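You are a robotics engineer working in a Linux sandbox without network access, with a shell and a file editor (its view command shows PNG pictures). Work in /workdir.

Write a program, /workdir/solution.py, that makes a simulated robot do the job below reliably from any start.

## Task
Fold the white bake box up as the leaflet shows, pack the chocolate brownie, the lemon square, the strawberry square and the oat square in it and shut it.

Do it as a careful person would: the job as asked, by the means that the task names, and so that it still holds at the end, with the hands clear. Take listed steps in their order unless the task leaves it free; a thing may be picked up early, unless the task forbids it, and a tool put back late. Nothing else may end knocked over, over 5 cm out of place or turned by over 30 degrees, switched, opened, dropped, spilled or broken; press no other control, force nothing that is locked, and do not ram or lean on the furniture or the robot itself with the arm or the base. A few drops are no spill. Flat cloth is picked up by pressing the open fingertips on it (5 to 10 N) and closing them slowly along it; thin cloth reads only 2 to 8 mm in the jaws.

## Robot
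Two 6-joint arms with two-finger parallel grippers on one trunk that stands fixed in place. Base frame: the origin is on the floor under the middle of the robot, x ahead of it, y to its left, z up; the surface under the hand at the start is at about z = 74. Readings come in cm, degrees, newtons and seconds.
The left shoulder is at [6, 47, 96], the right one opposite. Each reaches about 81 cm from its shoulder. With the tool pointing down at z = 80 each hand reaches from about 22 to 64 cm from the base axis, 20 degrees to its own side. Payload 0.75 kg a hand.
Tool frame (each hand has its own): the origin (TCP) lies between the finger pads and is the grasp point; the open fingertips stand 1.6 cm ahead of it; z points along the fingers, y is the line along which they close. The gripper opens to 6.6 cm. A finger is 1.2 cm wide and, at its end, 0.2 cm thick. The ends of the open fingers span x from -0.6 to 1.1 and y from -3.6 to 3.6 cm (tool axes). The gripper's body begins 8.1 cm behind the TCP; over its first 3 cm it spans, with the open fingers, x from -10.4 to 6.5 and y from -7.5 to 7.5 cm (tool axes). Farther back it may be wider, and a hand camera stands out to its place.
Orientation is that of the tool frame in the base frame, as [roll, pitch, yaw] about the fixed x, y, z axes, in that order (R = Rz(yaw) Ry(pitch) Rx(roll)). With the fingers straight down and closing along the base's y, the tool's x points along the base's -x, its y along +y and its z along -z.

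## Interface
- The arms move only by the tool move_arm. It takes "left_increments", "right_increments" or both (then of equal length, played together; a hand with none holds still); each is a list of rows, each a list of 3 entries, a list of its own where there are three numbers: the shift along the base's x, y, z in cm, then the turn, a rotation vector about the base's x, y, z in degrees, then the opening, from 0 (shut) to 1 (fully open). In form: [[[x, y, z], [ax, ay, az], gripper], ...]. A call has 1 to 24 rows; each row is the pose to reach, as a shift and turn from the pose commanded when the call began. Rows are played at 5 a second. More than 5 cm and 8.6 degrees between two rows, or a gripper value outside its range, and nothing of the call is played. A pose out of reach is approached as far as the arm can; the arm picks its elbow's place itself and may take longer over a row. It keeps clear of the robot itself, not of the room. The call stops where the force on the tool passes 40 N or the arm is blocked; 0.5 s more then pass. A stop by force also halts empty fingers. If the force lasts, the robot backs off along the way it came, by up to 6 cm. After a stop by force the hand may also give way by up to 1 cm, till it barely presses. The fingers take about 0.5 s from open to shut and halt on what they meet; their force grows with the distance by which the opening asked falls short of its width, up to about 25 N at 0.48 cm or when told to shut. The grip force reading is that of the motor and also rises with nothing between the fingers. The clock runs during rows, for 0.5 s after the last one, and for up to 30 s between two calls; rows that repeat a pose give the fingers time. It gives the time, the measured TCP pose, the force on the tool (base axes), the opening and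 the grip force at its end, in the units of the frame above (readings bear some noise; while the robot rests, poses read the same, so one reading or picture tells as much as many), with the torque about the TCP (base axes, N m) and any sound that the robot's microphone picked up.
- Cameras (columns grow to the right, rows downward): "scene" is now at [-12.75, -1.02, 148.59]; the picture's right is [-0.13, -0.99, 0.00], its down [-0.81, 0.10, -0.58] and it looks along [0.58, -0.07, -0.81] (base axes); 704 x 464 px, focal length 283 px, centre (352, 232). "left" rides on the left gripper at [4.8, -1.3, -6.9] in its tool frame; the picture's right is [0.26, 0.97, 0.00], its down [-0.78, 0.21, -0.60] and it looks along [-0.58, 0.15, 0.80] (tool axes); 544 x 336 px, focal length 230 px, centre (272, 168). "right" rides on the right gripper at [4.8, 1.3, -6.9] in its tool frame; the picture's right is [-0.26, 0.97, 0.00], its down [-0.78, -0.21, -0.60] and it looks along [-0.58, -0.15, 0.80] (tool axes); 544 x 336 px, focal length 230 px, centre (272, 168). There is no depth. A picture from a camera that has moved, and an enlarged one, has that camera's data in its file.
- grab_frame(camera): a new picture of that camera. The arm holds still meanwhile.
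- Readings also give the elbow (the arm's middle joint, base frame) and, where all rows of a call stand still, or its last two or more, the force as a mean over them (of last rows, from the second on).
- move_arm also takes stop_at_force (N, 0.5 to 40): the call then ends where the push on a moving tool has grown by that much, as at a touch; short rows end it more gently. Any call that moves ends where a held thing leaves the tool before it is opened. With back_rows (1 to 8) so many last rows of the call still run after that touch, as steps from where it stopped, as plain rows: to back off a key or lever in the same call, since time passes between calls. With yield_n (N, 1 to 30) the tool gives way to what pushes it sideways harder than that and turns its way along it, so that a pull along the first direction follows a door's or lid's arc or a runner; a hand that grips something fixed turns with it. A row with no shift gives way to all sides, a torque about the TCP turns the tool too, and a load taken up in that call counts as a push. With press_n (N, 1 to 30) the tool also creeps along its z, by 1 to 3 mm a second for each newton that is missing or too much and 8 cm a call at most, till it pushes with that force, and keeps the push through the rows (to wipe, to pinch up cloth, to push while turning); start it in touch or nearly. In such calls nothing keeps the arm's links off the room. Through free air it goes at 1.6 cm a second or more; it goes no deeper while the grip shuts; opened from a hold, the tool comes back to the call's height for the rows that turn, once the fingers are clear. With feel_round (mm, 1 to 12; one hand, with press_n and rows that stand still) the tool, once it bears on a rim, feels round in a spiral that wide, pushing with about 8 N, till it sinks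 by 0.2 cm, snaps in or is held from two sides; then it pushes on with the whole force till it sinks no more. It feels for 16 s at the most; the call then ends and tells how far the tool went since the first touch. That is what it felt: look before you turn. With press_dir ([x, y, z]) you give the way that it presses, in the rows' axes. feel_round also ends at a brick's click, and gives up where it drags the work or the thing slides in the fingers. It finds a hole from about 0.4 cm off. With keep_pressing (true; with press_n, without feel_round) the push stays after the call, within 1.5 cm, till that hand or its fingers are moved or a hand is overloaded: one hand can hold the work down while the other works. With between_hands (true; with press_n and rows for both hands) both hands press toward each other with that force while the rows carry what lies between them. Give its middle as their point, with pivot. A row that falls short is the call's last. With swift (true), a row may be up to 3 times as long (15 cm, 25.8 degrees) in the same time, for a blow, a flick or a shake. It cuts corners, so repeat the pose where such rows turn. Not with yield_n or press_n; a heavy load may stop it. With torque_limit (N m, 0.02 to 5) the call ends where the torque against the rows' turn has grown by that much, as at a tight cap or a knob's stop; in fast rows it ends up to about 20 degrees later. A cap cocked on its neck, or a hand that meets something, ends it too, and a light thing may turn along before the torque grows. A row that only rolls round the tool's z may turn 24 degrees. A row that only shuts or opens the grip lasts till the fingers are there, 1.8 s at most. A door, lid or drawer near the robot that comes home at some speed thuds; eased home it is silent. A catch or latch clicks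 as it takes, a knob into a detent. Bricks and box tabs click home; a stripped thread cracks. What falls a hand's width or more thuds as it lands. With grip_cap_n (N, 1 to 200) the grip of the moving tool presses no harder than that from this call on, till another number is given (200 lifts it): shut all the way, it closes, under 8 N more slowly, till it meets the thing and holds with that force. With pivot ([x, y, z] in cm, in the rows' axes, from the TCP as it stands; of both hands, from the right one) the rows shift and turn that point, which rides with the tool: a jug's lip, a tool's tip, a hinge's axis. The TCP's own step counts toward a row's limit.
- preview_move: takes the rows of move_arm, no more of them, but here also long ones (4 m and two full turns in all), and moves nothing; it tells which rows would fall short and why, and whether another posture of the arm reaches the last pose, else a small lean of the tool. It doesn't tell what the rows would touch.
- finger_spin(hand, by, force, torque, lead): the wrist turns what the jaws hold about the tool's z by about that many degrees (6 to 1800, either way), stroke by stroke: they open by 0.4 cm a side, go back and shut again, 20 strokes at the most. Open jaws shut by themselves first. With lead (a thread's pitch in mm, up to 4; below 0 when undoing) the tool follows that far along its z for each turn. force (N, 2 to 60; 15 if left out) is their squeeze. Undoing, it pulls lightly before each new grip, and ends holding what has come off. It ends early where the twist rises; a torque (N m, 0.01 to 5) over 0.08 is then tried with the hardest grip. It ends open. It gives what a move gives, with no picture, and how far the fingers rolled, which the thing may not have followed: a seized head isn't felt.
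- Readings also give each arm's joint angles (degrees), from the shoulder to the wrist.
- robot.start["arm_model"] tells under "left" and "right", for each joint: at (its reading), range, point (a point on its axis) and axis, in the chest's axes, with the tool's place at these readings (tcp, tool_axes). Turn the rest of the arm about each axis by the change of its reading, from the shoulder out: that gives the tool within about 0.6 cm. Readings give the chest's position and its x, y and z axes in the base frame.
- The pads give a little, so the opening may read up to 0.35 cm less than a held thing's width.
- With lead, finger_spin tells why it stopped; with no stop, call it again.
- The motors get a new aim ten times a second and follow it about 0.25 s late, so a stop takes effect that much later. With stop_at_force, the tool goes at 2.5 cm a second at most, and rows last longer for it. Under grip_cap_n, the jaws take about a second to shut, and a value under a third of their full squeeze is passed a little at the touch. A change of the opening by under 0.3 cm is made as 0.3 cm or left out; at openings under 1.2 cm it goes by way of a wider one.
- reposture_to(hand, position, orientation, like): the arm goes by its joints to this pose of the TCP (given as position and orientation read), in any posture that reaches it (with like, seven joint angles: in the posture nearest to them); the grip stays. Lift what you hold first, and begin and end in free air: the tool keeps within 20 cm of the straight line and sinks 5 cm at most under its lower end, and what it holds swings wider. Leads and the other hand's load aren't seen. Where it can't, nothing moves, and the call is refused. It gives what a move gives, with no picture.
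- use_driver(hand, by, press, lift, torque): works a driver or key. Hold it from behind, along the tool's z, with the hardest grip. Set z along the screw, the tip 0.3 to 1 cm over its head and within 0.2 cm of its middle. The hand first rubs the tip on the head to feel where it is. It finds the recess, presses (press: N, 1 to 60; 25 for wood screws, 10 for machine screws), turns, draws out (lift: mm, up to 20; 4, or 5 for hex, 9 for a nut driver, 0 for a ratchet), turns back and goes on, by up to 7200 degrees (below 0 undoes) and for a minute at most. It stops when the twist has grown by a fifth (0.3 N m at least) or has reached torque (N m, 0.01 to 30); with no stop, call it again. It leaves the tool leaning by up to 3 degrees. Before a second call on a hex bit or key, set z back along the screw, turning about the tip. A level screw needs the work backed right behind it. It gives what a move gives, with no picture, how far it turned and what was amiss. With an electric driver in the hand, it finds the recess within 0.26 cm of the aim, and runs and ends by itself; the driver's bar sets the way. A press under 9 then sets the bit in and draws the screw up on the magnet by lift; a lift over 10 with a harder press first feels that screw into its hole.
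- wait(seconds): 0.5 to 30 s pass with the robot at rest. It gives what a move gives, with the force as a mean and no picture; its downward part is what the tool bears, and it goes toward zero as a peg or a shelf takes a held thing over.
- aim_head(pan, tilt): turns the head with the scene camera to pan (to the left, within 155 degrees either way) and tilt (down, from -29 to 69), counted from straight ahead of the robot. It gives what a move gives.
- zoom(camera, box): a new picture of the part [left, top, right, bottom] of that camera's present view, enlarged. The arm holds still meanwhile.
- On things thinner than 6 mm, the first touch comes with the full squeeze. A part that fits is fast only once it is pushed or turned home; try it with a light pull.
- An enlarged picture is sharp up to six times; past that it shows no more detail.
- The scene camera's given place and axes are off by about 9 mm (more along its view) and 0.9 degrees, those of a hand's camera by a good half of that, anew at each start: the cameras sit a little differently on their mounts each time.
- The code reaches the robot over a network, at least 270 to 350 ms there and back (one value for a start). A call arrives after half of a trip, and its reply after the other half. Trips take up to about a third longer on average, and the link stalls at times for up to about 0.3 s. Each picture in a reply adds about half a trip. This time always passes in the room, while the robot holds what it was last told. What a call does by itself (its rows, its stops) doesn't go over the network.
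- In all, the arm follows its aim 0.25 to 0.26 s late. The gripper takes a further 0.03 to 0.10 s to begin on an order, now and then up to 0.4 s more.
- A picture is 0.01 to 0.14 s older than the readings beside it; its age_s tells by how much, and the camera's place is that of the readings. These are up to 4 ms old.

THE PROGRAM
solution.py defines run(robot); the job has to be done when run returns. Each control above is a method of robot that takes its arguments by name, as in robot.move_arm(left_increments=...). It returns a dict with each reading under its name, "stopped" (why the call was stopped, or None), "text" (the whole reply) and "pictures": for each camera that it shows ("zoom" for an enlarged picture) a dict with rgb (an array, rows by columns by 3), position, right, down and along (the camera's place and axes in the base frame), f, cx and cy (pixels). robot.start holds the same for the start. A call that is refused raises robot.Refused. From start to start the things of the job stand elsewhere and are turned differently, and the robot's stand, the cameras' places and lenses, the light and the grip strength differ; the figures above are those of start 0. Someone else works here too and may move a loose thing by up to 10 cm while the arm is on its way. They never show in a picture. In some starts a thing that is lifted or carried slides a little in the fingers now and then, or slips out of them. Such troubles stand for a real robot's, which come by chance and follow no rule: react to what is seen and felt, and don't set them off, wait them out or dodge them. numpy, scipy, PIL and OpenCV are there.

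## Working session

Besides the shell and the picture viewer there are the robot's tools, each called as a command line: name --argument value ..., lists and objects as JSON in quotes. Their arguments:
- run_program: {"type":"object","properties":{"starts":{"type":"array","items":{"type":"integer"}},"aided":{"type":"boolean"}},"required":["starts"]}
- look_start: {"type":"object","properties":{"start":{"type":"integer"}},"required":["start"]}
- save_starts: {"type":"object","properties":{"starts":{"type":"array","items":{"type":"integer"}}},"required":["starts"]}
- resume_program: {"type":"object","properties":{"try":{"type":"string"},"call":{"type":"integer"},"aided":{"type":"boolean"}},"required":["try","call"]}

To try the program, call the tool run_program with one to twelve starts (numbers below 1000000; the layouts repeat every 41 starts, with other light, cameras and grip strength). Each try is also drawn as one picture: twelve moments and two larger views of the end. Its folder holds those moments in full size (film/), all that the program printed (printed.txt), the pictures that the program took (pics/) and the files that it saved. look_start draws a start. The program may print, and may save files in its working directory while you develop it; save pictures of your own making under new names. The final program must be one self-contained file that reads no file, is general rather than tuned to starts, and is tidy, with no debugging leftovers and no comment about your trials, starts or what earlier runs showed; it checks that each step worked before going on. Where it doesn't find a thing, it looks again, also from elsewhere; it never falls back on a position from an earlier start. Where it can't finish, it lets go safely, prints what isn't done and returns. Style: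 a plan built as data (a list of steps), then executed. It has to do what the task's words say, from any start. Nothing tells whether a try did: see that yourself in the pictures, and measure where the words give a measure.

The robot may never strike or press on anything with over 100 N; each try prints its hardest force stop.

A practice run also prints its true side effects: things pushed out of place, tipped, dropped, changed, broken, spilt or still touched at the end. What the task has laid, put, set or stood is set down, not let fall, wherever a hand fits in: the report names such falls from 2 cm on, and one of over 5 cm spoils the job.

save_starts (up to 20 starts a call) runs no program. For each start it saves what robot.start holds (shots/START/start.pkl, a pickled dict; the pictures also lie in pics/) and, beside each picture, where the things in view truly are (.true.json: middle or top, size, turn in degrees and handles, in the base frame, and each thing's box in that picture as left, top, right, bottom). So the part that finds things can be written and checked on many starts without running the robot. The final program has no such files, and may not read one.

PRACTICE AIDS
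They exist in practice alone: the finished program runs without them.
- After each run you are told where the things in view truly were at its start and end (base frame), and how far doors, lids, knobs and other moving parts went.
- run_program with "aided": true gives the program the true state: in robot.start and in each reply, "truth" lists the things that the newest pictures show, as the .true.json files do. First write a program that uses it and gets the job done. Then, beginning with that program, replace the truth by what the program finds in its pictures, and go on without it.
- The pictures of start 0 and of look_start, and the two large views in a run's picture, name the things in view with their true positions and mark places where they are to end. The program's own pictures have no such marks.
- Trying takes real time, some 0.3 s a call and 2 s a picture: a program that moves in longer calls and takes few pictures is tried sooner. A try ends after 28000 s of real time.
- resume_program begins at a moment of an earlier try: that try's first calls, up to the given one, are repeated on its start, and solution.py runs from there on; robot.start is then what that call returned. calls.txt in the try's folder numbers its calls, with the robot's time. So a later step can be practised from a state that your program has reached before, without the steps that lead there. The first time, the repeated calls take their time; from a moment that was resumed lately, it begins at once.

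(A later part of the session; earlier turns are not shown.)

```bash
cd /workdir; ls runs | tail -15; for d in runs/100_*; do echo $d; grep -n -i "press the lid\|shut the lid" $d/log.txt | cut -c1-250; done; cat exp12.py.txt; cat src/dev.py
```

```text
098_start6
098_start8
099_start12
100_start1
100_start10
100_start11
100_start13
100_start14
100_start15
100_start16
100_start17
100_start19
100_start6
100_start7
100_start9
runs/100_start1
89:== 21 shut the lid call 868 t1950
92:== 22 press the lid home call 895 t2035
runs/100_start10
103:== 21 shut the lid call 969 t2086
106:== 22 press the lid home call 997 t2177
runs/100_start11
54:PRINT Stopped at 'stand the left side up': its tries are used up. Not done: stand the left side up; turn the left back ear in; turn the right back ear in; turn the left front ear in; turn the right front ear in; crease the inner wall; raise the fr
runs/100_start13
106:PRINT Stopped at 'raise the back wall': its tries are used up. Not done: raise the back wall; pack the cakes; shut the lid; press the lid home.
runs/100_start14
98:== 21 shut the lid call 946 t2191
101:== 22 press the lid home call 975 t2289
runs/100_start15
117:== 21 shut the lid call 1162 t2560
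120:== 22 press the lid home call 1189 t2651
runs/100_start16
97:== 21 shut the lid call 977 t2138
98:PRINT shut the lid: the box has been moved
102:== 22 press the lid home call 1019 t2254
runs/100_start17
156:PRINT Stopped at 'pack the cakes': its tries are used up. Not done: pack the cakes; shut the lid; press the lid home.
runs/100_start19
95:== 21 shut the lid call 945 t2088
98:== 22 press the lid home call 971 t2180
runs/100_start6
110:== 21 shut the lid call 1079 t2463
111:PRINT shut the lid: the box has been moved
113:PRINT shut the lid: the box has been moved
115:PRINT shut the lid: the box has been moved
119:== 22 press the lid home call 1144 t2648
runs/100_start7
94:== 21 shut the lid call 950 t2204
97:== 22 press the lid home call 977 t2304
runs/100_start9
105:== 21 shut the lid call 1066 t2339
108:== 22 press the lid home call 1094 t2435
RESUME=('089_start12',20); STOP=99
_restore=restore
def restore(B,path):
    _restore(B,path); B.holding=None
    for a in B.arms.values(): a.read(B.rig.robot.start); a.anchor(6.6)
    for h in SIDE: B.rig.settle(h)
    B.check_with_cakes()
import pickle, builtins, os, time, traceback
np.set_printoptions(precision=2,suppress=True,linewidth=170)
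MOCK=os.getcwd()=='/tmp/mock'
_log=open('log.txt','w'); _det=open('detail.txt','w')
def det(*a): builtins.print(*a,file=_det,flush=True)
def log(*a): builtins.print(*a,file=_log,flush=True); det('#',*a)
def print(*a): builtins.print(*a); log('PRINT',*a)
class Spy:
    def __init__(s,robot,n=0): s.r=robot; s.n=n; s.start=robot.start; s.Refused=robot.Refused; s.truth={}; s.age={}; s.note(robot.start)
    def note(s,r):
        for t in r.get('truth',[]): k=t['name'].replace('white bake box','').strip() or 'box'; s.truth[k]=t; s.age[k]=s.n
    def __getattr__(s,k):
        def f(**a):
            r=getattr(s.r,k)(**a); s.n+=k!='preview_move'; s.note(r)
            ex=[l for l in r['text'].split('\n') if not l.startswith(('time','left_','right_','chest','head','left joints','right joints','stops so far'))]
            if ex and k not in('grab_frame','zoom'): (det if 'held thing' in ex[0] and len(ex)==1 else log)('  !!',s.n,' '.join(ex)[:110])
            return r
        return f
AB=lambda k:''.join(w[0] for w in k.split()) if k!='lid' else k
def tangles(B): return {k:t['now'] for k,t in B.rig.robot.truth.items() if 'now' in t}
def boxerr(B):
    b=B.rig.robot.truth.get('box')
    return ' box %s%s'%(','.join('%.1f'%x for x in np.r_[b['centre'][:2],b['yaw']]-B.sight.place),' z%.1f t%d'%(b['centre'][2],b['tilt']) if b['tilt'] or b['centre'][2]>74.25 else '') if b else ''
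def state(B,tag,hands):
    s=''
    for h in hands:
        a=B.arms[h]; n=a.now(a.wanted.side); RB=B.axes()
        f=lambda v,p:','.join('%.*f'%(p,x) for x in v); s+=' %s %s e %s w%.2f g%.0f F%s'%(h[0].upper(),f((n.tip-B.at(0,0))@RB,1),f((n.tcp-a.wanted.tcp)@RB,1),a.width,a.grip,f(a.force@RB,0))
    now={AB(k):round(v) for k,v in tangles(B).items()}; old=DEV.get('old',{}); DEV['old']=now
    det(B.rig.robot.n,tag+s+boxerr(B),' '.join('%s=%d'%(k,v) for k,v in now.items() if v!=old.get(k,0)))
DEV={}
def save(B,name):
    r=B.rig.robot
    D=dict(B={k:v for k,v in vars(B).items() if k not in('rig','sight','arms','overview','cakes','holding')},holding=B.holding and B.holding.__name__,cakes={k:vars(c) for k,c in B.cakes.items()},sight=vars(B.sight),arms={h:{k:(vars(v) if k=='wanted' else v) for k,v in vars(a).items() if k!='sight'} for h,a in B.arms.items()},overview=vars(B.overview),n=r.n,truth=r.truth)
    os.makedirs('ck',exist_ok=True); pickle.dump(D,open('ck/%s.pkl'%name,'wb'))
def restore(B,path):
    D=pickle.load(open('/workdir/runs/'+path+'.pkl','rb')); vars(B).update(D['B']); vars(B.sight).update(D['sight'])
    B.holding=D['holding'] and globals()[D['holding']]; B.cakes={k:Cake(**c) for k,c in D['cakes'].items()}
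    for h,a in D['arms'].items(): vars(B.arms[h]).update(a); B.arms[h].wanted=Pose(**a['wanted'])
    B.overview=Shot.__new__(Shot); vars(B.overview).update(D['overview']); B.rig.robot.n=D['n']; B.rig.robot.truth={**D['truth'],**B.rig.robot.truth}
def keep(B,shot,tag,x,P):
    if MOCK: return
    os.makedirs('keep',exist_ok=True)
    d={k:v for k,v in vars(shot).items() if k not in('card','blocked','rgb')}; d['png']=cv2.imencode('.png',shot.rgb)[1]
    pickle.dump(dict(shot=d,x=x,P=P,after=B.sight.x.copy(),truth=dict(B.rig.robot.truth),white=B.white),open('keep/%04d_%s.pkl'%(B.rig.robot.n,tag),'wb'))
def patch(cls,name):
    def deco(f):
        old=getattr(cls,name); setattr(cls,name,lambda *a,**k:f(old,*a,**k))
    return deco
@patch(Rig,'move')
def _(old,s,paths,**k):
    import sys; fr=sys._getframe(2)
    while fr.f_code.co_name in('move','<lambda>','_'): fr=fr.f_back
    try: return old(s,paths,**k)
    finally: state(DEV['B'],fr.f_code.co_name,SIDE if fr.f_code.co_name in('roll_front','press_tabs_home') else paths)
@patch(Sight,'see')
def _(old,S,shot):
    if 'B' not in DEV: return old(S,shot)
    B=DEV['B']; x,P=S.x.copy(),S.P.copy(); doubt=S.doubtful; ok=old(S,shot); keep(B,shot,shot.hand or 'see',x,P)
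    if shot.hand: det('see',shot.hand,ok); return ok
    T=tangles(B); r=B.rig.robot; out=[]
    for k,name in enumerate(PANELS):
        t=T.get(name); fresh=t is not None and r.age.get(name,-9)>=r.n-1; e=S.folds[k]
        if doubt[k] and abs(e-DEV.get(name,0))>1.5 or abs(e-DEV.get(name,0))>3 or fresh and abs(t-e)>3: out.append('%s=%.0f'%(AB(name),e)+('(%.0f%s)'%(t,'' if fresh else '?') if t is not None and abs(t-e)>2 else '')); DEV[name]=e
    log(' ',r.n,'see %.2f'%(S.agreement(shot,S.x) if not MOCK else 1) if ok else 'SEE FAILED',('at %.1f,%.1f,%.0f'%tuple(S.place) if np.abs(S.place-DEV.get('at',0)).max()>.6 else '')+boxerr(B),*out); DEV['at']=S.place
    return ok
@patch(Bench,'find_cakes')
def _(old,B):
    try: old(B)
    finally:
        keep(B,B.overview,'cakes',B.sight.x.copy(),B.sight.P.copy()); T=B.rig.robot.truth
        log('  cakes',' '.join('%s %.1f,%.1f,%.0f f%.2f'%(k[:3],*(B.within(c.middle)[:2] if in_tray(B,c) else c.middle[:2]),c.yaw,c.fit)+(' (%.1f,%.1f)'%tuple((T[k]['centre']-c.middle)[:2]) if k in T else '') for k,c in B.cakes.items()),'slate',B.slate,'edge',B.near_edge)
_perform=perform
def perform(B,step):
    k=DEV['k']=DEV.get('k',-1)+1
    if k==0:
        B.rig.robot=Spy(B.rig.robot); DEV['B']=B; DEV['t']=time.time()
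        if RESUME: restore(B,'%s/ck/%02d'%RESUME)
    if RESUME and k<RESUME[1]: return
    if k>=STOP: raise SystemExit
    if B.overview: save(B,'%02d'%k)
    log('== %d %s call %d t%d'%(k,step.name,B.rig.robot.n,time.time()-DEV['t']))
    _perform(B,step)
_run=run
def run(robot):
    try: _run(robot)
    except SystemExit: save(DEV['B'],'%02d'%DEV['k']); log('== stop',DEV['k'],'call',DEV['B'].rig.robot.n)
    except Exception:
        log('CRASH',' | '.join(l.strip()[-100:] for l in traceback.format_exc().split('\n') if 'File' in l or not l.startswith(' '))[-600:])
        if MOCK: raise
    log('end call',DEV['B'].rig.robot.n,'t%d'%(time.time()-DEV['t']))
RESUME=None; STOP=99
```

```bash
cd /workdir; for s in 1 10 14 16 6 7 9 15 19; do echo "-- $s"; tail -n 6 runs/100_start$s/log.txt | cut -c1-160; grep -h "press_lid" runs/100_start$s/detail.txt | cut -c1-170; done
```

```text
-- 1
  879 see 0.95  box 0.2,0.4,-0.0 wt=84(80) bw=88 lid=66 lf=56
  895 see 0.89 at 32.7,13.3,4 box 0.2,0.3,0.0 lid=88(92?) lf=91(88?)
== 22 press the lid home call 895 t2035
  904 see 0.97  box 0.3,0.3,0.2 lid=93 lf=85
PRINT The box is folded, packed and shut.
end call 904 t2050
899 press_lid L -0.0,-5.5,5.2 e -0.0,0.2,-0.1 w0.00 g25 F0,1,3 box 0.2,0.3,0.0 lf=87
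900 press_lid L -0.2,-5.4,9.2 e -0.2,-0.0,-0.3 w0.00 g26 F-1,1,-3 box 0.2,0.4,0.0 llw=95 lid=93
-- 10
== 21 shut the lid call 969 t2086
  981 see 0.97  box -0.5,-0.0,-0.4 wt=83(90) iw=97(89) bw=90 lid=65 lf=59(55)
  997 see 0.93  box -0.4,-0.2,0.2 lid=89(93?) lf=91(87?)
== 22 press the lid home call 997 t2177
PRINT The box is folded, packed and shut.
end call 997 t2177
-- 14
  957 see 0.92  box -0.6,0.4,0.6 wt=83(78) iw=98(101) bw=89 lid=66 lbe=94(90)
  975 see 0.86 at 33.7,13.9,2 box -0.7,0.4,0.5 lid=89(92?) lf=91(88?) lbe=94(90)
== 22 press the lid home call 975 t2289
  984 see 0.91  box -0.6,0.3,0.7 lid=93 lf=85 lbe=94(90)
PRINT The box is folded, packed and shut.
end call 984 t2307
979 press_lid L 0.1,-5.5,5.2 e 0.1,0.2,-0.1 w0.03 g0 F1,-1,2 box -0.7,0.4,0.5 lf=87 lid=93
980 press_lid L 0.0,-5.3,9.2 e 0.0,0.0,-0.2 w0.03 g0 F-1,-0,-3 box -0.7,0.4,0.5 
-- 16
  992 see 0.95  box 0.3,0.1,0.6 llw=97(94)
  1002 see 0.97  box 0.3,0.1,0.5 bw=88 lid=66 llw=98(94)
  1019 see 0.97 at 32.4,7.0,4 box 0.3,-0.1,0.4 lid=89 lf=91(89?)
== 22 press the lid home call 1019 t2254
PRINT The box is folded, packed and shut.
end call 1019 t2254
-- 6
  1115 see 0.94  box 0.4,-0.1,0.5
  1126 see 0.97  box 0.4,-0.1,0.4 iw=96(99) bw=90 lid=68 lf=60 llw=100(97) rlw=92(96)
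  1144 see 0.96  box 0.4,-0.2,0.5 lid=93(90?) lf=85(89?)
== 22 press the lid home call 1144 t2648
PRINT The box is folded, packed and shut.
end call 1144 t2648
-- 7
== 21 shut the lid call 950 t2204
  961 see 0.94  box -0.6,-0.1,-0.4 wt=83(79) bw=88 lid=65 llw=99(96) rlw=91(94)
  977 see 0.94  box -0.7,-0.3,-0.8 lid=89 lf=91
== 22 press the lid home call 977 t2304
PRINT The box is folded, packed and shut.
end call 977 t2304
-- 9
== 21 shut the lid call 1066 t2339
  1077 see 0.97  box -0.3,0.3,0.7 wt=84(79) bw=88 lid=66 lf=59(56)
  1094 see 0.97  box -0.2,0.2,0.7 lid=93 lf=85(88?)
== 22 press the lid home call 1094 t2435
PRINT The box is folded, packed and shut.
end call 1094 t2435
-- 15
== 21 shut the lid call 1162 t2560
  1173 see 0.97  box 0.1,0.2,0.2 wt=83(78) iw=98(101) bw=88 lid=69
  1189 see 0.97  box 0.1,0.2,-0.5 lid=93(90?) lf=85(89?)
== 22 press the lid home call 1189 t2651
PRINT The box is folded, packed and shut.
end call 1189 t2651
-- 19
== 21 shut the lid call 945 t2088
  955 see 0.98  box -0.3,0.1,-0.4 bw=88 lid=67
  971 see 0.97 at 34.8,3.1,3 box -0.2,0.1,0.0 lid=93(90?) lf=85(90?)
== 22 press the lid home call 971 t2180
PRINT The box is folded, packed and shut.
end call 971 t2180
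```

```bash
cd /workdir; cat src/a_base.py src/b_box.py
```

```text
"""Fold the white bake box, pack the four cakes in it and shut it.

Lengths are in cm, forces in N, joint values and rotation vectors in radians,
all other angles in degrees.
"""
import re
from contextlib import contextmanager, suppress
from copy import deepcopy
from dataclasses import dataclass, field, replace
from functools import cache, partial
from itertools import permutations
from typing import Callable

import cv2
import numpy as np
from scipy.spatial.transform import Rotation

TABLE = 74.0
UP = np.array([0.0, 0.0, 1.0])


class Trouble(Exception):
    """A step has not worked."""


# --------------------------------------------------------------------------
# Rotations
# --------------------------------------------------------------------------

def unit(v):
    return v / (np.linalg.norm(v, axis=-1, keepdims=True) + 1e-12)


def rotation(vector):
    return Rotation.from_rotvec(vector).as_matrix()


def rotation_vector(R):
    return Rotation.from_matrix(R).as_rotvec()


def turn(axis, degrees):
    return rotation(unit(np.asarray(axis, float)) * np.radians(degrees))


def angle_between(A, B):
    return np.degrees(np.linalg.norm(rotation_vector(A @ B.T)))


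def about_y(a):
    c, s = np.cos(a), np.sin(a)
    return np.array([[c, 0, s], [0, 1, 0], [-s, 0, c]])


def about_z(a):
    c, s = np.cos(a), np.sin(a)
    return np.array([[c, -s, 0], [s, c, 0], [0, 0, 1]])


def sine(degrees):
    return np.sin(np.radians(degrees))


def cosine(degrees):
    return np.cos(np.radians(degrees))


def heading(degrees):
    return about_z(np.radians(degrees))[:, 0]


def bearing(v):
    return np.degrees(np.arctan2(v[1], v[0]))


def pointing_down(closing):
    """The tool's axes with the fingers straight down and closing along a level direction."""
    return np.column_stack([np.cross(UP, closing), closing, -UP])


def leaning(toward, degrees):
    """The turn that carries the wrist over toward a level direction."""
    return turn(np.cross(UP, toward), degrees)


# --------------------------------------------------------------------------
# The arms
# --------------------------------------------------------------------------

SIDE = {"left": 1, "right": -1}
PLATFORM_FRONT, PLATFORM_TOP = 16.5, 83.3    # of the base that the arms stand on
UPPER_ARM, ELBOW_OFFSET, FOREARM, HAND = 30.585, np.radians(11.23), 30.0, 19.97
JOINT_LOW = np.radians([-175, -104, 24, -175, -105, -175])    # the elbow is kept from straightening
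JOINT_HIGH = np.radians([175, 70, 178, 175, 126, 175])
FULL_GAP = 6.6


def shoulder(hand):
    return np.array([6.0, 47.0 * SIDE[hand], 96.0])


def chain(hand, q):
    """The TCP, the tool's axes, and each joint's axis and a point on it."""
    s, root = SIDE[hand], shoulder(hand)
    waist = about_z(-s * q[0])
    elbow = root + waist @ about_y(q[1] + ELBOW_OFFSET)[:, 2] * UPPER_ARM
    forearm = waist @ about_y(q[1] + q[2])
    wrist = elbow + forearm[:, 2] * FOREARM
    rolled = forearm @ about_z(-s * q[3])
    R = rolled @ about_y(q[4]) @ about_z(-s * q[5])
    axes = np.array([-s * UP, waist[:, 1], waist[:, 1], -s * forearm[:, 2], rolled[:, 1], -s * R[:, 2]])
    return wrist + R[:, 2] * HAND, R, axes, np.array([root, root, elbow, wrist, wrist, wrist])


def forward(hand, q):
    return chain(hand, q)[:2]


def inverse(hand, p, R, near=np.array([0, 0, 0, 0, 1.5, 0])):
    """The joint values for a tool pose, with the elbow up and the wrist nearest to a posture."""
    s, d = SIDE[hand], p - R[:, 2] * HAND - shoulder(hand)
    span = np.clip(np.linalg.norm(d), 1.0, UPPER_ARM + FOREARM - 1e-3)
    slope = np.arctan2(np.hypot(d[0], d[1]), d[2])
    q1 = -s * np.arctan2(d[1], d[0])
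    q2 = slope - np.arccos((UPPER_ARM ** 2 + span ** 2 - FOREARM ** 2) / (2 * UPPER_ARM * span)) - ELBOW_OFFSET
    q3 = slope + np.arccos((FOREARM ** 2 + span ** 2 - UPPER_ARM ** 2) / (2 * FOREARM * span)) - q2
    M = (about_z(-s * q1) @ about_y(q2 + q3)).T @ R
    bend, roll, spin = np.arccos(np.clip(M[2, 2], -1, 1)), np.arctan2(M[1, 2], M[0, 2]), np.arctan2(M[2, 1], -M[2, 0])
    wrists = np.array([[-s * roll, bend, -s * spin], [-s * (roll + np.pi), -bend, -s * (spin + np.pi)]])
    change = (wrists - near[3:] + np.pi) % (2 * np.pi) - np.pi
    return np.r_[q1, q2, q3, near[3:] + change[np.argmin(np.abs(change).sum(1))]]


def gravity_torques(hand, q):
    """What the links' weight puts on each joint, in N m."""
    tcp, _, axes, points = chain(hand, q)
    root, elbow, wrist = points[1:4]
    links = [(0.79, root + 0.7 * (elbow - root), 2), (0.32, elbow + 0.35 * (wrist - elbow), 3),
             (0.41, elbow + 0.83 * (wrist - elbow), 4), (0.115, wrist + 0.23 * (tcp - wrist), 5),
             (0.6, wrist + 0.65 * (tcp - wrist), 6)]
    torques = np.zeros(6)
    for mass, middle, joints in links:
        torques[:joints] -= 0.0981 * mass * np.cross(axes, middle - points)[:joints, 2]
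    return torques


def fingertip(side, width):
    """A fingertip (side -1 or 1), or the point between them (0), in the tool's frame."""
    return np.array([0.25, side * width / 2, 1.6])


def finger_edges(side):
    """Points along the four edges of a finger (or of both, shut: side 0), from its tip, in the tool's axes."""
    return np.array([(x * (0.6 + 0.25 * h), y * (0.2 + 0.38 * h) * (y * side >= 0), -h)
                     for h in np.arange(0, 5.5, 0.1) for x in (-1, 1) for y in (-1, 1)])


def hand_spheres(hand, width):
    """Balls (x, y, z, radius) that fill the gripper above its fingers, in the tool's frame."""
    balls = [(0, y, -9.8, 2.5) for y in (-5.4, -2.7, 0, 2.7, 5.4)]
    balls += [(0.2, s * (width / 2 + 1.3), -5.6, 2.4) for s in (-1, 1)]
    balls += [(0, 0, -13, 4), (0, 0, -16.5, 3.6), (0, 0, -20, 3.8), (-7.8, 0, -10.6, 3.2), (-4.2, 0, -12.5, 2.4),
              (5.0, -1.3 * SIDE[hand], -7.4, 1.8)]
    return np.array(balls, float)


def finger_spheres(width):
    return np.array([(0.25, s * (width / 2 + 0.5 * r), z, r) for s in (-1, 1)
                     for z, r in ((1.0, 0.6), (-0.2, 1.0), (-1.7, 1.5), (-3.4, 2.0))])


def arm_spheres(hand, q, width):
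    """Balls that fill a whole arm, in the base frame; the fingers' eight come first."""
    tcp, R, _, points = chain(hand, q)
    balls = np.vstack([finger_spheres(width), hand_spheres(hand, width)])
    balls[:, :3] = balls[:, :3] @ R.T + tcp
    links = [np.c_[np.linspace(a, b, 8), np.full(8, r)] for a, b, r in ((*points[2:4], 4.0), (*points[1:3], 5.0))]
    return np.vstack([balls, *links])


# --------------------------------------------------------------------------
# The box: x runs across it, y from its front to the lid, the origin lies
# under the middle of its floor
# --------------------------------------------------------------------------

CARD = 0.3


@dataclass
class Panel:
    """A part of the flat blank."""
    parent: str     # the panel that it hangs on
    crease: tuple   # the middle of that crease
    out: tuple      # the way from the crease to the panel's far edge
    outline: list
    cut: list       # which sides of the outline are cut edges

    def __post_init__(self):
        self.crease, self.out = np.array([*self.crease, 0.0]), np.array([*self.out, 0.0])
        self.outline = np.array(self.outline, float)
        self.axis = np.cross(self.out, UP)
        self.length = max(step for step in np.arange(0, 17, 0.05) if cv2.pointPolygonTest(
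            np.float32(self.outline), tuple((self.crease + step * self.out)[:2]), True) > -0.01)
        self.hull = cv2.convexHull(np.float32(self.outline))[:, 0].astype(float)
        self.normals = unit(np.roll(self.hull, -1, 0) - self.hull)[:, ::-1] * [1, -1]

    def beyond(self, points):
        """How far points of the panel's plane lie outside it; less than zero inside."""
        return (points[:, :2] @ self.normals.T - (self.hull * self.normals).sum(1)).max(1)


def blank_panels():
    def whole(half):
        return half + [(-x, y) for x, y in half[::-1]]

    inner = [(7.9, -14.25), (7.65, -18.9), (6.2, -18.9), (6.0, -19.2), (3.0, -19.2), (2.8, -18.9)]
    panels = {
        "floor": Panel(None, (0, 0), (0, 1), whole([(8.15, -8.65), (8.15, 8.65)]), []),
        "front wall": Panel("floor", (0, -8.65), (0, -1), whole([(8.3, -8.65), (8.3, -13.55)]), [0, 2]),
        "wall top": Panel("front wall", (0, -13.55), (0, -1), whole([(7.9, -13.55), (7.9, -14.25)]), []),
        "inner wall": Panel("wall top", (0, -14.25), (0, -1), whole(inner), [0, 1, 3, 5, 7, 9, 10]),
        "back wall": Panel("floor", (0, 8.65), (0, 1), whole([(8.15, 8.65), (8.15, 13.65)]), [0, 2]),
        "lid": Panel("back wall", (0, 13.65), (0, 1), whole([(7.75, 13.65), (7.75, 29.95)]), []),
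        "lid flap": Panel("lid", (0, 29.95), (0, 1), whole([(7.25, 29.95), (6.05, 34.05)]), [0, 1, 2]),
    }
    side = [(8.15, -8.4), (13, -8.4), (13, 8.4), (8.15, 8.4)]
    front_ear = [(8.5, -8.4), (8.5, -14.25), (11.9, -14.25), (12.85, -12.2), (12.85, -8.4)]
    back_ear = [(8.5, 8.4), (8.5, 14.1), (11.9, 14.1), (12.85, 12.1), (12.85, 8.4)]
    wing = [(7.75, 14.3), (8.6, 14.4), (9.3, 14.9), (10.3, 15.9), (11.8, 18.8), (11.8, 27.7), (7.75, 29.3)]
    for name, s in (("left", -1), ("right", 1)):
        flip = np.array([s, 1])
        panels[f"{name} side"] = Panel("floor", (8.15 * s, 0), (s, 0), side * flip, [1])
        panels[f"{name} front ear"] = Panel(f"{name} side", (10.7 * s, -8.4), (0, -1), front_ear * flip, [0, 1, 2, 3])
        panels[f"{name} back ear"] = Panel(f"{name} side", (10.7 * s, 8.4), (0, 1), back_ear * flip, [0, 1, 2, 3])
        panels[f"{name} lid wing"] = Panel("lid", (7.75 * s, 23.2), (s, 0), wing * flip, [2, 3, 4, 5])
    return panels


def edge_points(spacing=0.4):
    """Points along the panels' outlines and the slots: place, outward direction, panel, and whether it is cut there."""
    points = []
    for number, panel in enumerate(PANELS.values()):
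        for k, (a, b) in enumerate(zip(panel.outline, np.roll(panel.outline, -1, 0))):
            length = np.linalg.norm(b - a)
            out = np.array([b[1] - a[1], a[0] - b[0]]) / length
            out *= np.sign(out @ (a - panel.outline.mean(0)))
            for u in np.linspace(0.2, length - 0.2, int(length / spacing)):
                points.append((*(a + (b - a) * u / length), 0, *out, 0, number, k in panel.cut))
    for x in np.arange(3.0, 6.1, spacing):
        points += [(s * x, y, 0, 0, out, 0, 0, True) for s in (-1, 1) for y, out in ((-7.7, -1), (-8.15, 1))]
    points = np.array(points)
    return points[:, :3], points[:, 3:6], points[:, 6].astype(int), points[:, 7].astype(bool)


def springs_back_to(angle):
    """Where a crease comes to rest that was bent this far."""
    return 0.59 * angle - 7


def lineage(name):
    """The creases that a panel hangs on."""
    return [name] + lineage(PANELS[name].parent) if PANELS[name].parent else []


PANELS = blank_panels()
NUMBER = {name: k for k, name in enumerate(PANELS)}
CARRIES = np.array([[other in lineage(name) for other in PANELS] for name in PANELS])
PANELS_ON = {name: [other for other, panel in PANELS.items() if panel.parent == name] for name in PANELS}
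EDGE_POINT, EDGE_OUT, EDGE_PANEL, EDGE_CUT = edge_points()


def panel_frames(folds):
    """Each panel's turn and shift from the flat blank's mid-plane into the box's frame."""
    R, t = np.tile(np.eye(3), (len(PANELS), 1, 1)), np.tile(UP * CARD / 2, (len(PANELS), 1))
    bends = rotation(np.array([p.axis for p in PANELS.values()]) * np.radians(folds)[:, None])
    for k, panel in enumerate(PANELS.values()):
        if panel.parent:
            j = NUMBER[panel.parent]
            R[k], t[k] = R[j] @ bends[k], t[j] + R[j] @ (panel.crease - bends[k] @ panel.crease)
    return R, t


def box_corners(folds):
    """Each panel's corners in the box's frame."""
    return [panel.hull @ R[:, :2].T + t for panel, R, t in zip(PANELS.values(), *panel_frames(folds))]


def hidden_by_panels(points, owners, eye, frames):
    hidden = np.zeros(len(points), bool)
    for k, (panel, R, t) in enumerate(zip(PANELS.values(), *frames)):
        a, b = (eye - t) @ R, (points - t) @ R
        crossing = np.flatnonzero((a[2] * b[:, 2] < 0) & (owners != k))
        at = a[:2] + (b[crossing, :2] - a[:2]) * (a[2] / (a[2] - b[crossing, 2]))[:, None]
        hidden[crossing] |= panel.beyond(at) < 0
    return hidden
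```

```bash
cd /workdir; cat src/c_sight.py src/c_taste.py
```

```text
# --------------------------------------------------------------------------
# Seeing the box
# --------------------------------------------------------------------------

FINGER_HULL = [(1.7, (-0.6, 0.9), (-0.1, 0.3)), (-3.8, (-1.9, 2.2), (-0.2, 2.3)), (-6.0, (-2.5, 2.6), (-1.0, 3.6))]


def sample(image, uv):
    if not uv.size:
        return np.zeros(uv.shape[:-1] + image.shape[2:], image.dtype)
    rows = np.float32(uv).reshape(len(uv), -1, 2)
    values = cv2.remap(image, rows[..., 0], rows[..., 1], cv2.INTER_LINEAR, borderMode=cv2.BORDER_REPLICATE)
    return values.reshape(uv.shape[:-1] + image.shape[2:])


def whiteness(rgb):
    """The colour of a picture's whitest parts, and a map that is 1 on such card and 0 on wood and on cut edges."""
    soft = cv2.GaussianBlur(np.float32(rgb), (0, 0), 0.8)
    level = soft.min(2)
    white = np.median(soft[level >= np.percentile(level, 92)], 0) + 1
    return white, np.float32(2 * soft[..., 2] / white[2] - soft[..., 0] / white[0])


class Shot:
    """A picture, with its camera and with the arms as they stood."""

    def __init__(self, picture, hand, arms):
        self.hand, self.rgb = hand, picture["rgb"]
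        self.f, self.centre = picture["f"], np.array([picture["cx"], picture["cy"]]) - 0.5
        self.R = Rotation.from_matrix(np.transpose([picture["right"], picture["down"], picture["along"]])).as_matrix()
        self.p = np.array(picture["position"], float)
        self.arms = {name: (arm.q_read, arm.width) for name, arm in arms.items()}
        self.white, self.card = whiteness(self.rgb)
        self.blocked = np.zeros(self.card.shape, np.uint8)
        if hand:
            tcp, R = forward(hand, arms[hand].q_read)
            self.R, self.p = R.T @ self.R, (self.p - tcp) @ R

    def pixels(self, seen):
        """Where points that are given in the camera's frame lie in the picture."""
        return seen[..., :2] / np.maximum(seen[..., 2:], 0.5) * self.f + self.centre

    def rays(self, every):
        """The directions of a grid of pixels in the camera's frame."""
        v, u = np.mgrid[:self.card.shape[0]:every, :self.card.shape[1]:every] + (every - 1) / 2
        return unit(np.dstack([u - self.centre[0], v - self.centre[1], np.full(u.shape, self.f)]))

    def clear(self, uv):
        inside = (uv > 2).all(-1) & (uv < np.array(self.card.shape[::-1]) - 3).all(-1)
        return inside & (sample(self.blocked, uv) == 0)

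    def edge_scorer(self, blur):
        """A function that tells, for each row of pixels, how steeply the card ends there along given normals."""
        soft = cv2.GaussianBlur(np.clip(self.card, 0.1, 0.6), (0, 0), max(1.5, blur))
        slope = np.dstack([cv2.Sobel(soft, -1, 1, 0), cv2.Sobel(soft, -1, 0, 1)])
        return lambda uv, normal: (np.maximum(-(sample(slope, uv) * normal).sum(-1), 0) * self.clear(uv)).sum(1)


class Sight:
    """One estimate, with its uncertainty, of the arms' and cameras' errors and of the box's place and folds.

    Each arm has six joint offsets and a turn and shift of its camera; the scene camera has a turn and shift.
    """
    PART = {"left": slice(0, 12), "right": slice(12, 24), "scene": slice(24, 30), "place": slice(30, 33),
            "folds": slice(33, 33 + len(PANELS))}

    def __init__(self):
        self.reset()

    def reset(self):
        arm = np.r_[np.radians([1, 1, 1, 3, 2, 3]), [0.006] * 3, [0.4] * 3]
        spread = np.r_[arm, arm, [0.012] * 3, [0.8] * 3, 2, 2, 3, [0.01] * len(PANELS)]
        self.x, self.P = np.zeros(len(spread)), np.diag(spread ** 2)

    def offsets(self, hand):
        return self.x[self.PART[hand]][:6]

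    @property
    def place(self):
        return self.x[self.PART["place"]].copy()

    @property
    def folds(self):
        return self.x[self.PART["folds"]].copy()

    def fold(self, name):
        return self.folds[NUMBER[name]]

    @property
    def doubtful(self):
        """Which folds are known only roughly."""
        return np.diag(self.P)[self.PART["folds"]] > 3.0 ** 2

    def forget(self, index, value, spread):
        self.x[index] = value
        self.P[index], self.P[:, index] = 0, 0
        self.P[index, index] = np.square(spread)

    def expect_place(self, place, spread):
        self.forget(np.r_[self.PART["place"]], place, [spread, spread, 2.5 * spread])

    def expect_fold(self, name, angle, spread):
        self.forget(self.PART["folds"].start + NUMBER[name], angle, spread)

    def doubt(self, names, spread):
        for name in names:
            self.expect_fold(name, self.fold(name), spread)

    def loosen(self, place, folds):
        """Allow for at least this much change of the place and of every crease that is bent."""
        spread, least = np.sqrt(np.diag(self.P)), folds * (abs(self.folds) > 4)
        self.expect_place(self.place, max(place, spread[self.PART["place"]][0]))
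        self.forget(np.r_[self.PART["folds"]], self.folds, np.maximum(least, spread[self.PART["folds"]]))

    def keep_errors(self):
        """Take the arms' and cameras' errors as known from now on."""
        index = np.arange(self.PART["place"].start)
        self.forget(index, self.x[index], np.full(len(index), 1e-5))

    @staticmethod
    def shake(shot):
        """How far a camera's turn and place stray from one shot to the next."""
        return np.array([0.002] * 3 + [0.04] * 3) * (1 if shot.hand else 0.05)

    def camera(self, shot, x=None):
        """The true axes and place of a shot's camera in the base frame."""
        x = self.x if x is None else x
        error = x[self.PART[shot.hand or "scene"]]
        if not shot.hand:
            return shot.R @ rotation(error[:3]), shot.p + shot.R @ error[3:]
        tcp, R = forward(shot.hand, shot.arms[shot.hand][0] + error[:6])
        return R @ rotation(error[6:9]) @ shot.R, tcp + R @ (shot.p + error[9:])

    def eye(self, shot, x):
        """The same in the box's frame."""
        (R, p), place = self.camera(shot, x), x[self.PART["place"]]
        box = about_z(np.radians(place[2]))
        return box.T @ R, (p - [*place[:2], TABLE]) @ box

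    def eye_slopes(self, shot, x):
        """How the camera's turn, its shift and the folds follow each entry of the estimate."""
        R, p = self.eye(shot, x)
        slopes = np.zeros((6 + len(PANELS), len(x)))
        slopes[6:, self.PART["folds"]] = np.eye(len(PANELS))
        for k in np.r_[self.PART[shot.hand or "scene"], self.PART["place"]]:
            moved, shifted = self.eye(shot, x + 1e-4 * np.eye(len(x))[k])
            slopes[:6, k] = np.r_[(R.T @ moved)[[2, 0, 1], [1, 2, 0]], shifted - p] / 1e-4
        return slopes

    def block_arms(self, shot):
        """Mark the parts of the picture that the robot covers."""
        R, p = self.camera(shot)
        rays = shot.rays(1) @ R.T
        shot.blocked[:] = (p[0] + rays[..., 0] * (PLATFORM_TOP - p[2]) / rays[..., 2] < PLATFORM_FRONT + 0.5) \
            & (rays[..., 2] < 0) & (p[0] < PLATFORM_FRONT)
        for hand, (q, width) in shot.arms.items():
            q = q + self.offsets(hand)
            if hand == shot.hand:
                tcp, axes = forward(hand, q)
                for s in (-1, 1):
                    rings = [[(x, s * (y + width / 2), z) for x in xs for y in ys] for z, xs, ys in FINGER_HULL]
                    for a, b in zip(rings, rings[1:]):
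                        seen = (np.linspace(a, b, 6).reshape(-1, 3) @ axes.T + tcp - p) @ R
                        cv2.fillConvexPoly(shot.blocked, cv2.convexHull(np.int32(shot.pixels(seen))), 1)
                continue
            balls = arm_spheres(hand, q, width)
            seen = (balls[:, :3] - p) @ R
            tangent = np.sqrt(np.maximum((seen ** 2).sum(1) - (balls[:, 3] + 0.7) ** 2, 0))
            shot.blocked |= cv2.resize(np.uint8((shot.rays(4) @ seen.T > tangent).any(2)), shot.card.shape[::-1])
        shot.blocked = cv2.dilate(shot.blocked, np.ones((11, 11), np.uint8))

    @staticmethod
    def edges(p, frames):
        """The edge points on the faces that are turned toward an eye, and the panels' axes there."""
        turns, shifts = frames[0][EDGE_PANEL], frames[1][EDGE_PANEL]
        face = np.sign(((p - shifts) * turns[:, :, 2]).sum(1))
        return np.einsum("nij,nj->ni", turns, EDGE_POINT + np.outer(face, UP * CARD / 2)) + shifts, turns

    def outline(self, shot, R, p, folds):
        """The edge points, their pixels, the outward normals there, and which of them should show as edges."""
        frames = panel_frames(folds)
        points, turns = self.edges(p, frames)
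        out, rays = np.einsum("nij,nj->ni", turns, EDGE_OUT), unit(points - p)
        seen, along = (points - p) @ R, np.cross(out, turns[:, :, 2])
        uv, across = shot.pixels(seen), unit(np.cross(along, rays))
        across *= np.sign((across * out).sum(1))[:, None]
        normal = unit((shot.pixels(seen + 0.05 * along @ R) - uv)[:, ::-1] * [1, -1])
        normal *= np.sign((normal * (shot.pixels(seen + 0.05 * across @ R) - uv)).sum(1))[:, None]
        on_ground = ~hidden_by_panels(points + 0.14 * across + 40 * rays, -1, p, frames)
        shows_cut = EDGE_CUT & ((out * rays).sum(1) < -0.3)
        hidden = hidden_by_panels(points, EDGE_PANEL, p, frames) | (seen[:, 2] < 2)
        return points, uv, normal, (on_ground | shows_cut) & ~hidden

    def rough_fit(self, shot, x):
        """The likeliest of many guesses at where the camera stands to the box."""
        R, p = self.eye(shot, x)
        points, _, normal, shown = self.outline(shot, R, p, x[self.PART["folds"]])
        shown &= ~(CARRIES @ self.doubtful)[EDGE_PANEL]
        points, normal, slopes = points[shown], normal[shown], self.eye_slopes(shot, x)[:6]
        spread = slopes @ self.P @ slopes.T + np.diag(self.shake(shot) ** 2)
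        root, random = np.linalg.cholesky(spread), np.random.default_rng(0)
        pixels_per_cm, best = shot.f / np.linalg.norm(p), np.zeros(6)
        for scale, blur in ((1.2, 0.5), (0.4, 0.3), (0.15, 0.12)):
            draws = np.vstack([best, best + scale * random.standard_normal((700, 6))])
            moves = draws @ root.T
            uv = shot.pixels((points - p - moves[:, None, 3:]) @ (R @ rotation(moves[:, :3])))
            score = shot.edge_scorer(blur * pixels_per_cm)(uv, normal)
            best = draws[np.argmax(score * (1 - 0.004 * (draws ** 2).sum(1)))]
        return x + self.P @ slopes.T @ np.linalg.solve(spread, root @ best)

    def evidence(self, shot, x):
        """For each edge point that should show, how plainly the card ends there (0 to 1); else not a number."""
        points, uv, normal, shown = self.outline(shot, *self.eye(shot, x), x[self.PART["folds"]])
        steps = np.linspace(-1, 1, 9) * max(3.0, 0.3 * shot.f / np.linalg.norm(self.eye(shot, x)[1]))
        profile = np.maximum(sample(shot.card, uv[:, None] + steps[:, None] * normal[:, None]), 0)
        drop = ((profile[:, :5] - profile[:, 4:]) / (profile[:, :5] + 0.15)) * [0.7, 0.9, 1, 0.9, 0.7]
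        return np.where(shown & shot.clear(uv), np.clip(2.5 * drop.max(1) - 0.25, 0, 1), np.nan)

    def scan_folds(self, shot, x):
        """Try each doubtful fold through its range, from the floor outward."""
        unknown, x = self.doubtful, x.copy()
        for k in np.flatnonzero(unknown):
            unknown[k], index = False, self.PART["folds"].start + k
            counted = ~(CARRIES @ unknown)[EDGE_PANEL]
            draws = np.linspace(-2.5, 2.5, 51)
            angles, scores = self.x[index] + draws * np.sqrt(self.P[index, index]), -draws ** 2 / 2
            for i, x[index] in enumerate(angles):
                scores[i] += np.nansum(self.evidence(shot, x)[counted] - 0.4)
            x[index] = angles[np.argmax(scores)]
        return x

    def match(self, shot, x, reach):
        """Pair edge points with the steps from light to dark that lie within reach (pixels) of them."""
        _, uv, normal, shown = self.outline(shot, *self.eye(shot, x), x[self.PART["folds"]])
        which = np.flatnonzero(shown & shot.clear(uv))
        uv, normal, steps = uv[which], normal[which], np.arange(-reach - 1, reach + 1.1, 0.5)
        profile = sample(shot.card, uv[:, None] + steps[:, None] * normal[:, None])
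        drop, steps = profile[:, :-4] - profile[:, 4:], steps[2:-2]
        k = np.clip(np.argmax(drop * np.exp(-0.5 * (steps / reach) ** 2), 1), 1, len(steps) - 2)
        a, b, c = (drop[np.arange(len(k)), k + i] for i in (-1, 0, 1))
        offset = steps[k] + 0.5 * np.clip((a - c) / (2 * (a - 2 * b + c) - 1e-9), -1, 1)
        return which, uv + offset[:, None] * normal, normal, np.clip(b / 0.15, 0, 1) ** 2

    def equations(self, shot, x, matched, reach):
        """The normal equations of one shot's matches."""
        which, targets, normal, strength = matched
        (R, p), folds = self.eye(shot, x), x[self.PART["folds"]]
        turns, shifts = panel_frames(folds)
        points = self.edges(p, (turns, shifts))[0][which]
        seen = (points - p) @ R
        miss = ((shot.pixels(seen) - targets) * normal).sum(1)
        pull = shot.f / seen[:, 2:] * np.c_[normal, -(normal * seen[:, :2]).sum(1) / seen[:, 2]]
        axes = np.einsum("kij,kj->ki", turns, [panel.axis for panel in PANELS.values()])
        creases = np.einsum("kij,kj->ki", turns, [panel.crease for panel in PANELS.values()]) + shifts
        swing = np.radians(np.cross(axes, points[:, None] - creases)) * CARRIES[EDGE_PANEL[which], :, None]
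        J = np.c_[np.cross(pull, seen), -pull @ R.T, np.einsum("ni,nki->nk", pull @ R.T, swing)]
        noise = np.hypot(0.8, 0.04 * np.linalg.norm(pull, axis=1))
        weight = strength / (1 + (miss / (noise * reach / 4)) ** 2) ** 2
        A, b = J.T @ (J * (weight / noise ** 2)[:, None]), J.T @ (weight * miss / noise ** 2)
        loss = A[:, :6] @ np.linalg.inv(A[:6, :6] + np.diag(self.shake(shot) ** -2))
        slopes = self.eye_slopes(shot, x)
        return slopes.T @ (A - loss @ A[:6]) @ slopes, slopes.T @ (b - loss @ b[:6])

    def refine(self, shots, x):
        """The estimate that best fits the shots and what is known, and its uncertainty."""
        known = np.linalg.inv(self.P)
        for reach in (8, 6, 4, 4) if shots[-1].hand else (5, 4, 3):
            matches = [self.match(shot, x, reach) for shot in shots]
            for _ in range(2):
                parts = [self.equations(shot, x, m, reach) for shot, m in zip(shots, matches)]
                total = known + sum(part[0] for part in parts)
                x = x - np.linalg.solve(total, known @ (x - self.x) + sum(part[1] for part in parts))
        return x, np.linalg.inv(total)

    def agreement(self, shot, x):
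        """The share of the edges that are where an estimate has them."""
        evidence = self.evidence(shot, x)
        return np.nansum(evidence) / max(np.isfinite(evidence).sum(), 40)

    def fit(self, shot):
        return self.refine([shot], self.scan_folds(shot, self.rough_fit(shot, self.x)))

    def amiss(self, shot, x):
        """The panels whose edges are not where an estimate has them."""
        evidence = self.evidence(shot, x)
        own = {name: evidence[(EDGE_PANEL == k) & np.isfinite(evidence)] for name, k in NUMBER.items() if k}
        return [name for name, values in own.items() if len(values) > 12 and values.mean() < 0.4]

    def see(self, shot):
        """Take a shot in, if the box is found in it. Panels that do not fit are sought over a wider range."""
        x, P = self.fit(shot)
        amiss = self.amiss(shot, x) if not shot.hand and self.agreement(shot, x) < 0.87 else []
        parents = sorted({PANELS[name].parent for name in amiss} - {"floor"})
        for names, spread in [(amiss, 10), *(([parent], 10) for parent in parents), (amiss, 35)] if amiss else []:
            wider = deepcopy(self)
            wider.doubt(names, spread)
            second = wider.fit(shot)
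            if self.agreement(shot, second[0]) > max(0.8, self.agreement(shot, x) + 0.07):
                x, P = second
        found = self.agreement(shot, x) > (0.55 if shot.hand else 0.6)
        if found:
            self.x, self.P = x, (P + P.T) / 2
        return found

    def top_view(self, shot, height, x_range=(10, 90), y_range=(-70, 90)):
        """A level plane, two pixels to the cm and rows along the base's x: its places and their pixels in a shot."""
        R, p = self.camera(shot)
        x, y = np.meshgrid(np.arange(*x_range, 0.5), np.arange(*y_range, 0.5), indexing="ij")
        places = np.dstack([x, y, np.full(x.shape, height)])
        return places, shot.pixels((places - p) @ R)

    def search(self, shot):
        """Find the box anywhere on the table by its outline."""
        (R, p), places = self.camera(shot), np.mgrid[18:60, -25:50, TABLE:TABLE + 1].reshape(3, -1, 1).transpose(1, 2, 0)
        middle, best = places.mean((0, 1)), (-np.inf, None)
        scorer = shot.edge_scorer(0.6 * shot.f / np.linalg.norm(p - middle))
        for yaw in range(-90, 91, 3):
            box = about_z(np.radians(yaw))
            points, _, normal, shown = self.outline(shot, box.T @ R, (p - middle) @ box, self.folds)
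            score = scorer(shot.pixels((points[shown][::2] @ box.T + places - p) @ R), normal[shown][::2])
            best = max(best, (score.max(), (*places[np.argmax(score), 0, :2], yaw)))
        self.expect_place(best[1], 1.0)


def best_match(likeness, places, shape, yaws):
    """Where and how turned a shape (polygons for a yaw) best covers the likely part of a top view, and no more."""
    best = (-np.inf, None)
    for yaw in yaws:
        mask = np.zeros((161, 161), np.uint8)
        for corners in shape(yaw):
            cv2.fillPoly(mask, [np.int32(np.round(corners[:, ::-1] * 2 + 80))], 1)
        rim = cv2.dilate(mask, np.ones((9, 9), np.uint8)) - mask
        score = cv2.filter2D(np.float32(likeness), -1, np.float32(mask / mask.sum() - rim / rim.sum()),
                             borderType=cv2.BORDER_CONSTANT)
        at = np.unravel_index(np.argmax(score), score.shape)
        best = max(best, (score[at], (*places[at][:2], yaw)))
    return np.array(best[1])


# --------------------------------------------------------------------------
# Seeing the cakes, the slate and the table
# --------------------------------------------------------------------------

# Lightness, red over green and green over blue, as logarithms and against the white card.
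TINTS = {"chocolate brownie": (-1.2, 0.35, 0.22), "lemon square": (-0.5, 0.13, 0.9),
         "strawberry square": (-0.5, 0.52, -0.1), "oat square": (-0.38, 0.16, 0.38)}
TINT_WEIGHTS = np.float32([0.35, 1, 1])
CAKE_WIDTH, CAKE_HEIGHT, SLATE_HEIGHT = 5.0, 2.0, 1.2
CAKE_CORNERS = np.array([(x, y, z) for x in (-1, 1) for y in (-1, 1) for z in (-1, 1)]) \
    * [CAKE_WIDTH / 2, CAKE_WIDTH / 2, CAKE_HEIGHT / 2]
PLAIN_FIT, FAINT_FIT = 0.42, 0.28
SLATE_HALF = np.array([5.5, 16.5])


def rectangle(low, high):
    return np.array([low, (high[0], low[1]), high, (low[0], high[1])], float)


def placed(points, place):
    """Level points of a thing's own frame when it stands at a place (x, y, yaw)."""
    return points @ about_z(np.radians(place[2]))[:2, :2].T + place[:2]


def outside(points, place, half):
    """How far points lie outside a rectangle; less than zero inside."""
    return (abs((points[..., :2] - place[:2]) @ about_z(np.radians(place[2]))[:2, :2]) - half).max(-1)


def overlap(a, b):
    return cv2.intersectConvexConvex(np.float32(a), np.float32(b))[0] > 0


@dataclass(eq=False)
class Cake:
    middle: np.ndarray
    yaw: float = 0.0
    fit: float = 0.0    # how plainly its outline showed, from 0 to about 1

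    @property
    def place(self):
        return np.array([*self.middle[:2], self.yaw])

    def outline(self):
        """Points round the cake at half its height."""
        corners = placed(rectangle([-CAKE_WIDTH / 2] * 2, [CAKE_WIDTH / 2] * 2), self.place)
        return np.insert(np.linspace(corners, np.roll(corners, 1, 0), 6).reshape(-1, 2), 2, self.middle[2], axis=1)

    def top(self):
        """Points on the middle part of its top."""
        steps = np.linspace(-1.5, 1.5, 9)
        return self.middle + [(x, y, CAKE_HEIGHT / 2) for x in steps for y in steps]

    def gap_to(self, points):
        """How far points stay from the cake."""
        beside = outside(points, self.place, CAKE_WIDTH / 2)
        return np.maximum(beside, points[..., 2] - self.middle[2] - CAKE_HEIGHT / 2)


def tint(rgb, white):
    r, g, b = np.moveaxis(np.log((np.float32(rgb) + 2) / np.float32(white)), -1, 0)
    return np.dstack([(r + g + b) / 3, r - g, g - b])


def fit_cake(sight, shot, white, middle, reach):
    """The block near a place whose outline best follows the steps of colour in a shot."""
    (R, p), tints = sight.camera(shot), tint(cv2.GaussianBlur(shot.rgb, (0, 0), 0.8), white)
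    looks = np.dstack([np.clip(2.5 * (tints[..., 1] + tints[..., 2]), 0.25, 1.1), 0.3 * tints[..., 0]])
    best, yaws = Cake(middle), np.arange(0, 90, 7.5)
    for step, span, spin in ((0.3, reach, 2.5), (0.12, 0.36, 1.0), (0.04, 0.12, 0.0)):
        soft = cv2.GaussianBlur(looks, (0, 0), max(0.6, 0.6 * step * shot.f / np.linalg.norm(middle - p)))
        grid = np.arange(-span, span + 0.01, step)
        middles, best = best.middle + np.array([(x, y, 0) for x in grid for y in grid]), Cake(best.middle)
        for yaw in yaws:
            corners = CAKE_CORNERS @ about_z(np.radians(yaw)).T
            seen = shot.pixels((corners + middles.mean(0) - p) @ R)
            ring = corners[cv2.convexHull(np.float32(seen), returnPoints=False)[:, 0]]
            outline = np.vstack([np.linspace(a, b, int(2 * np.linalg.norm(b - a)) + 2)[1:-1]
                                 for a, b in zip(ring, np.roll(ring, 1, 0))])
            inner, outer = (shot.pixels((middles[:, None] + outline * (1 + s * (0.04 + step / 4)) - p) @ R)
                            for s in (-1, 1))
            steps, clear = sample(soft, inner) - sample(soft, outer), shot.clear(outer)
            fits = ((steps[..., 0] + abs(steps[..., 1])) * clear).sum(1) / np.maximum(clear.sum(1), 0.6 * len(outline))
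            if fits.max() > best.fit:
                best = Cake(middles[np.argmax(fits)], yaw, fits.max())
        yaws = best.yaw + spin * np.arange(-3, 4)
    return best


def top_tint(sight, shot, white, cake):
    """The colour that a shot shows where a block's top is."""
    R, p = sight.camera(shot)
    return np.median(tint(sample(shot.rgb, shot.pixels((cake.top()[None] - p) @ R)), white)[0], 0)


def coloured(seen):
    return abs(seen[..., 1:]).sum(-1) > 0.25


def kind_of(seen):
    """Which of the cakes, if any, has a colour."""
    if coloured(seen):
        return min(TINTS, key=lambda name: np.linalg.norm((seen - TINTS[name]) * TINT_WEIGHTS))


def spot_cakes(sight, shot, white, near_edge):
    """For each cake, the places in a wide shot where a patch of its colour stands out, likeliest first."""
    places, uv = sight.top_view(shot, TABLE + 2.7, (near_edge, 80), (-62, 50))
    tints, clear, spots = tint(sample(shot.rgb, uv), white) * TINT_WEIGHTS, shot.clear(uv), {}
    patch = cv2.GaussianBlur(tints, (0, 0), 1.8)
    around = [np.roll(cv2.GaussianBlur(tints, (0, 0), 1.0), np.int32(np.round(8.6 * heading(a)[:2])), (0, 1))
              for a in range(0, 360, 30)]
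    contrast = np.minimum(np.percentile(np.linalg.norm(around - patch, axis=-1), 25, axis=0), 0.3)
    for name, own in TINTS.items():
        score = np.where(clear, 1.5 * contrast - np.linalg.norm(patch - own * TINT_WEIGHTS, axis=-1), -9)
        peaks = (score == cv2.dilate(score, np.ones((11, 11)))) & (score > -0.2)
        spots[name] = places[peaks][np.argsort(-score[peaks])]
    return spots


def find_slate(sight, shot, white, near_edge, spots):
    """The place of the grey board; spots with a cake count for it."""
    places, uv = sight.top_view(shot, TABLE + SLATE_HEIGHT, (near_edge, 80), (-62, 30))
    rgb = sample(shot.rgb, uv) / white
    card = 2 * rgb[..., 2] - rgb[..., 0]
    likeness = (np.clip(card / 0.1 - 0.8, 0, 1) - np.clip(card / 0.15 - 4.2, 0, 1) - 0.4) * shot.clear(uv)
    for spot in spots:
        likeness[np.linalg.norm((places - spot)[..., :2], axis=2) < 2.5] = 2.5
    return best_match(likeness, places, lambda yaw: [placed(rectangle(-SLATE_HALF, SLATE_HALF), [0, 0, yaw])],
                      range(0, 180, 2))


def find_table_edge(sight, shot, within):
    """The x of the table's near edge, or of where it goes out of sight, given an x that lies on the table."""
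    places, uv = sight.top_view(shot, TABLE, (17, max(within, 22)), (0, 36))
    level = np.log(np.float32(sample(shot.rgb, uv)) + 8)
    steps = np.linalg.norm(level[2:] - level[:-2], axis=2) > 0.3
    return np.median(np.where(steps, places[1:-1, :, 0], 17).max(0))
```

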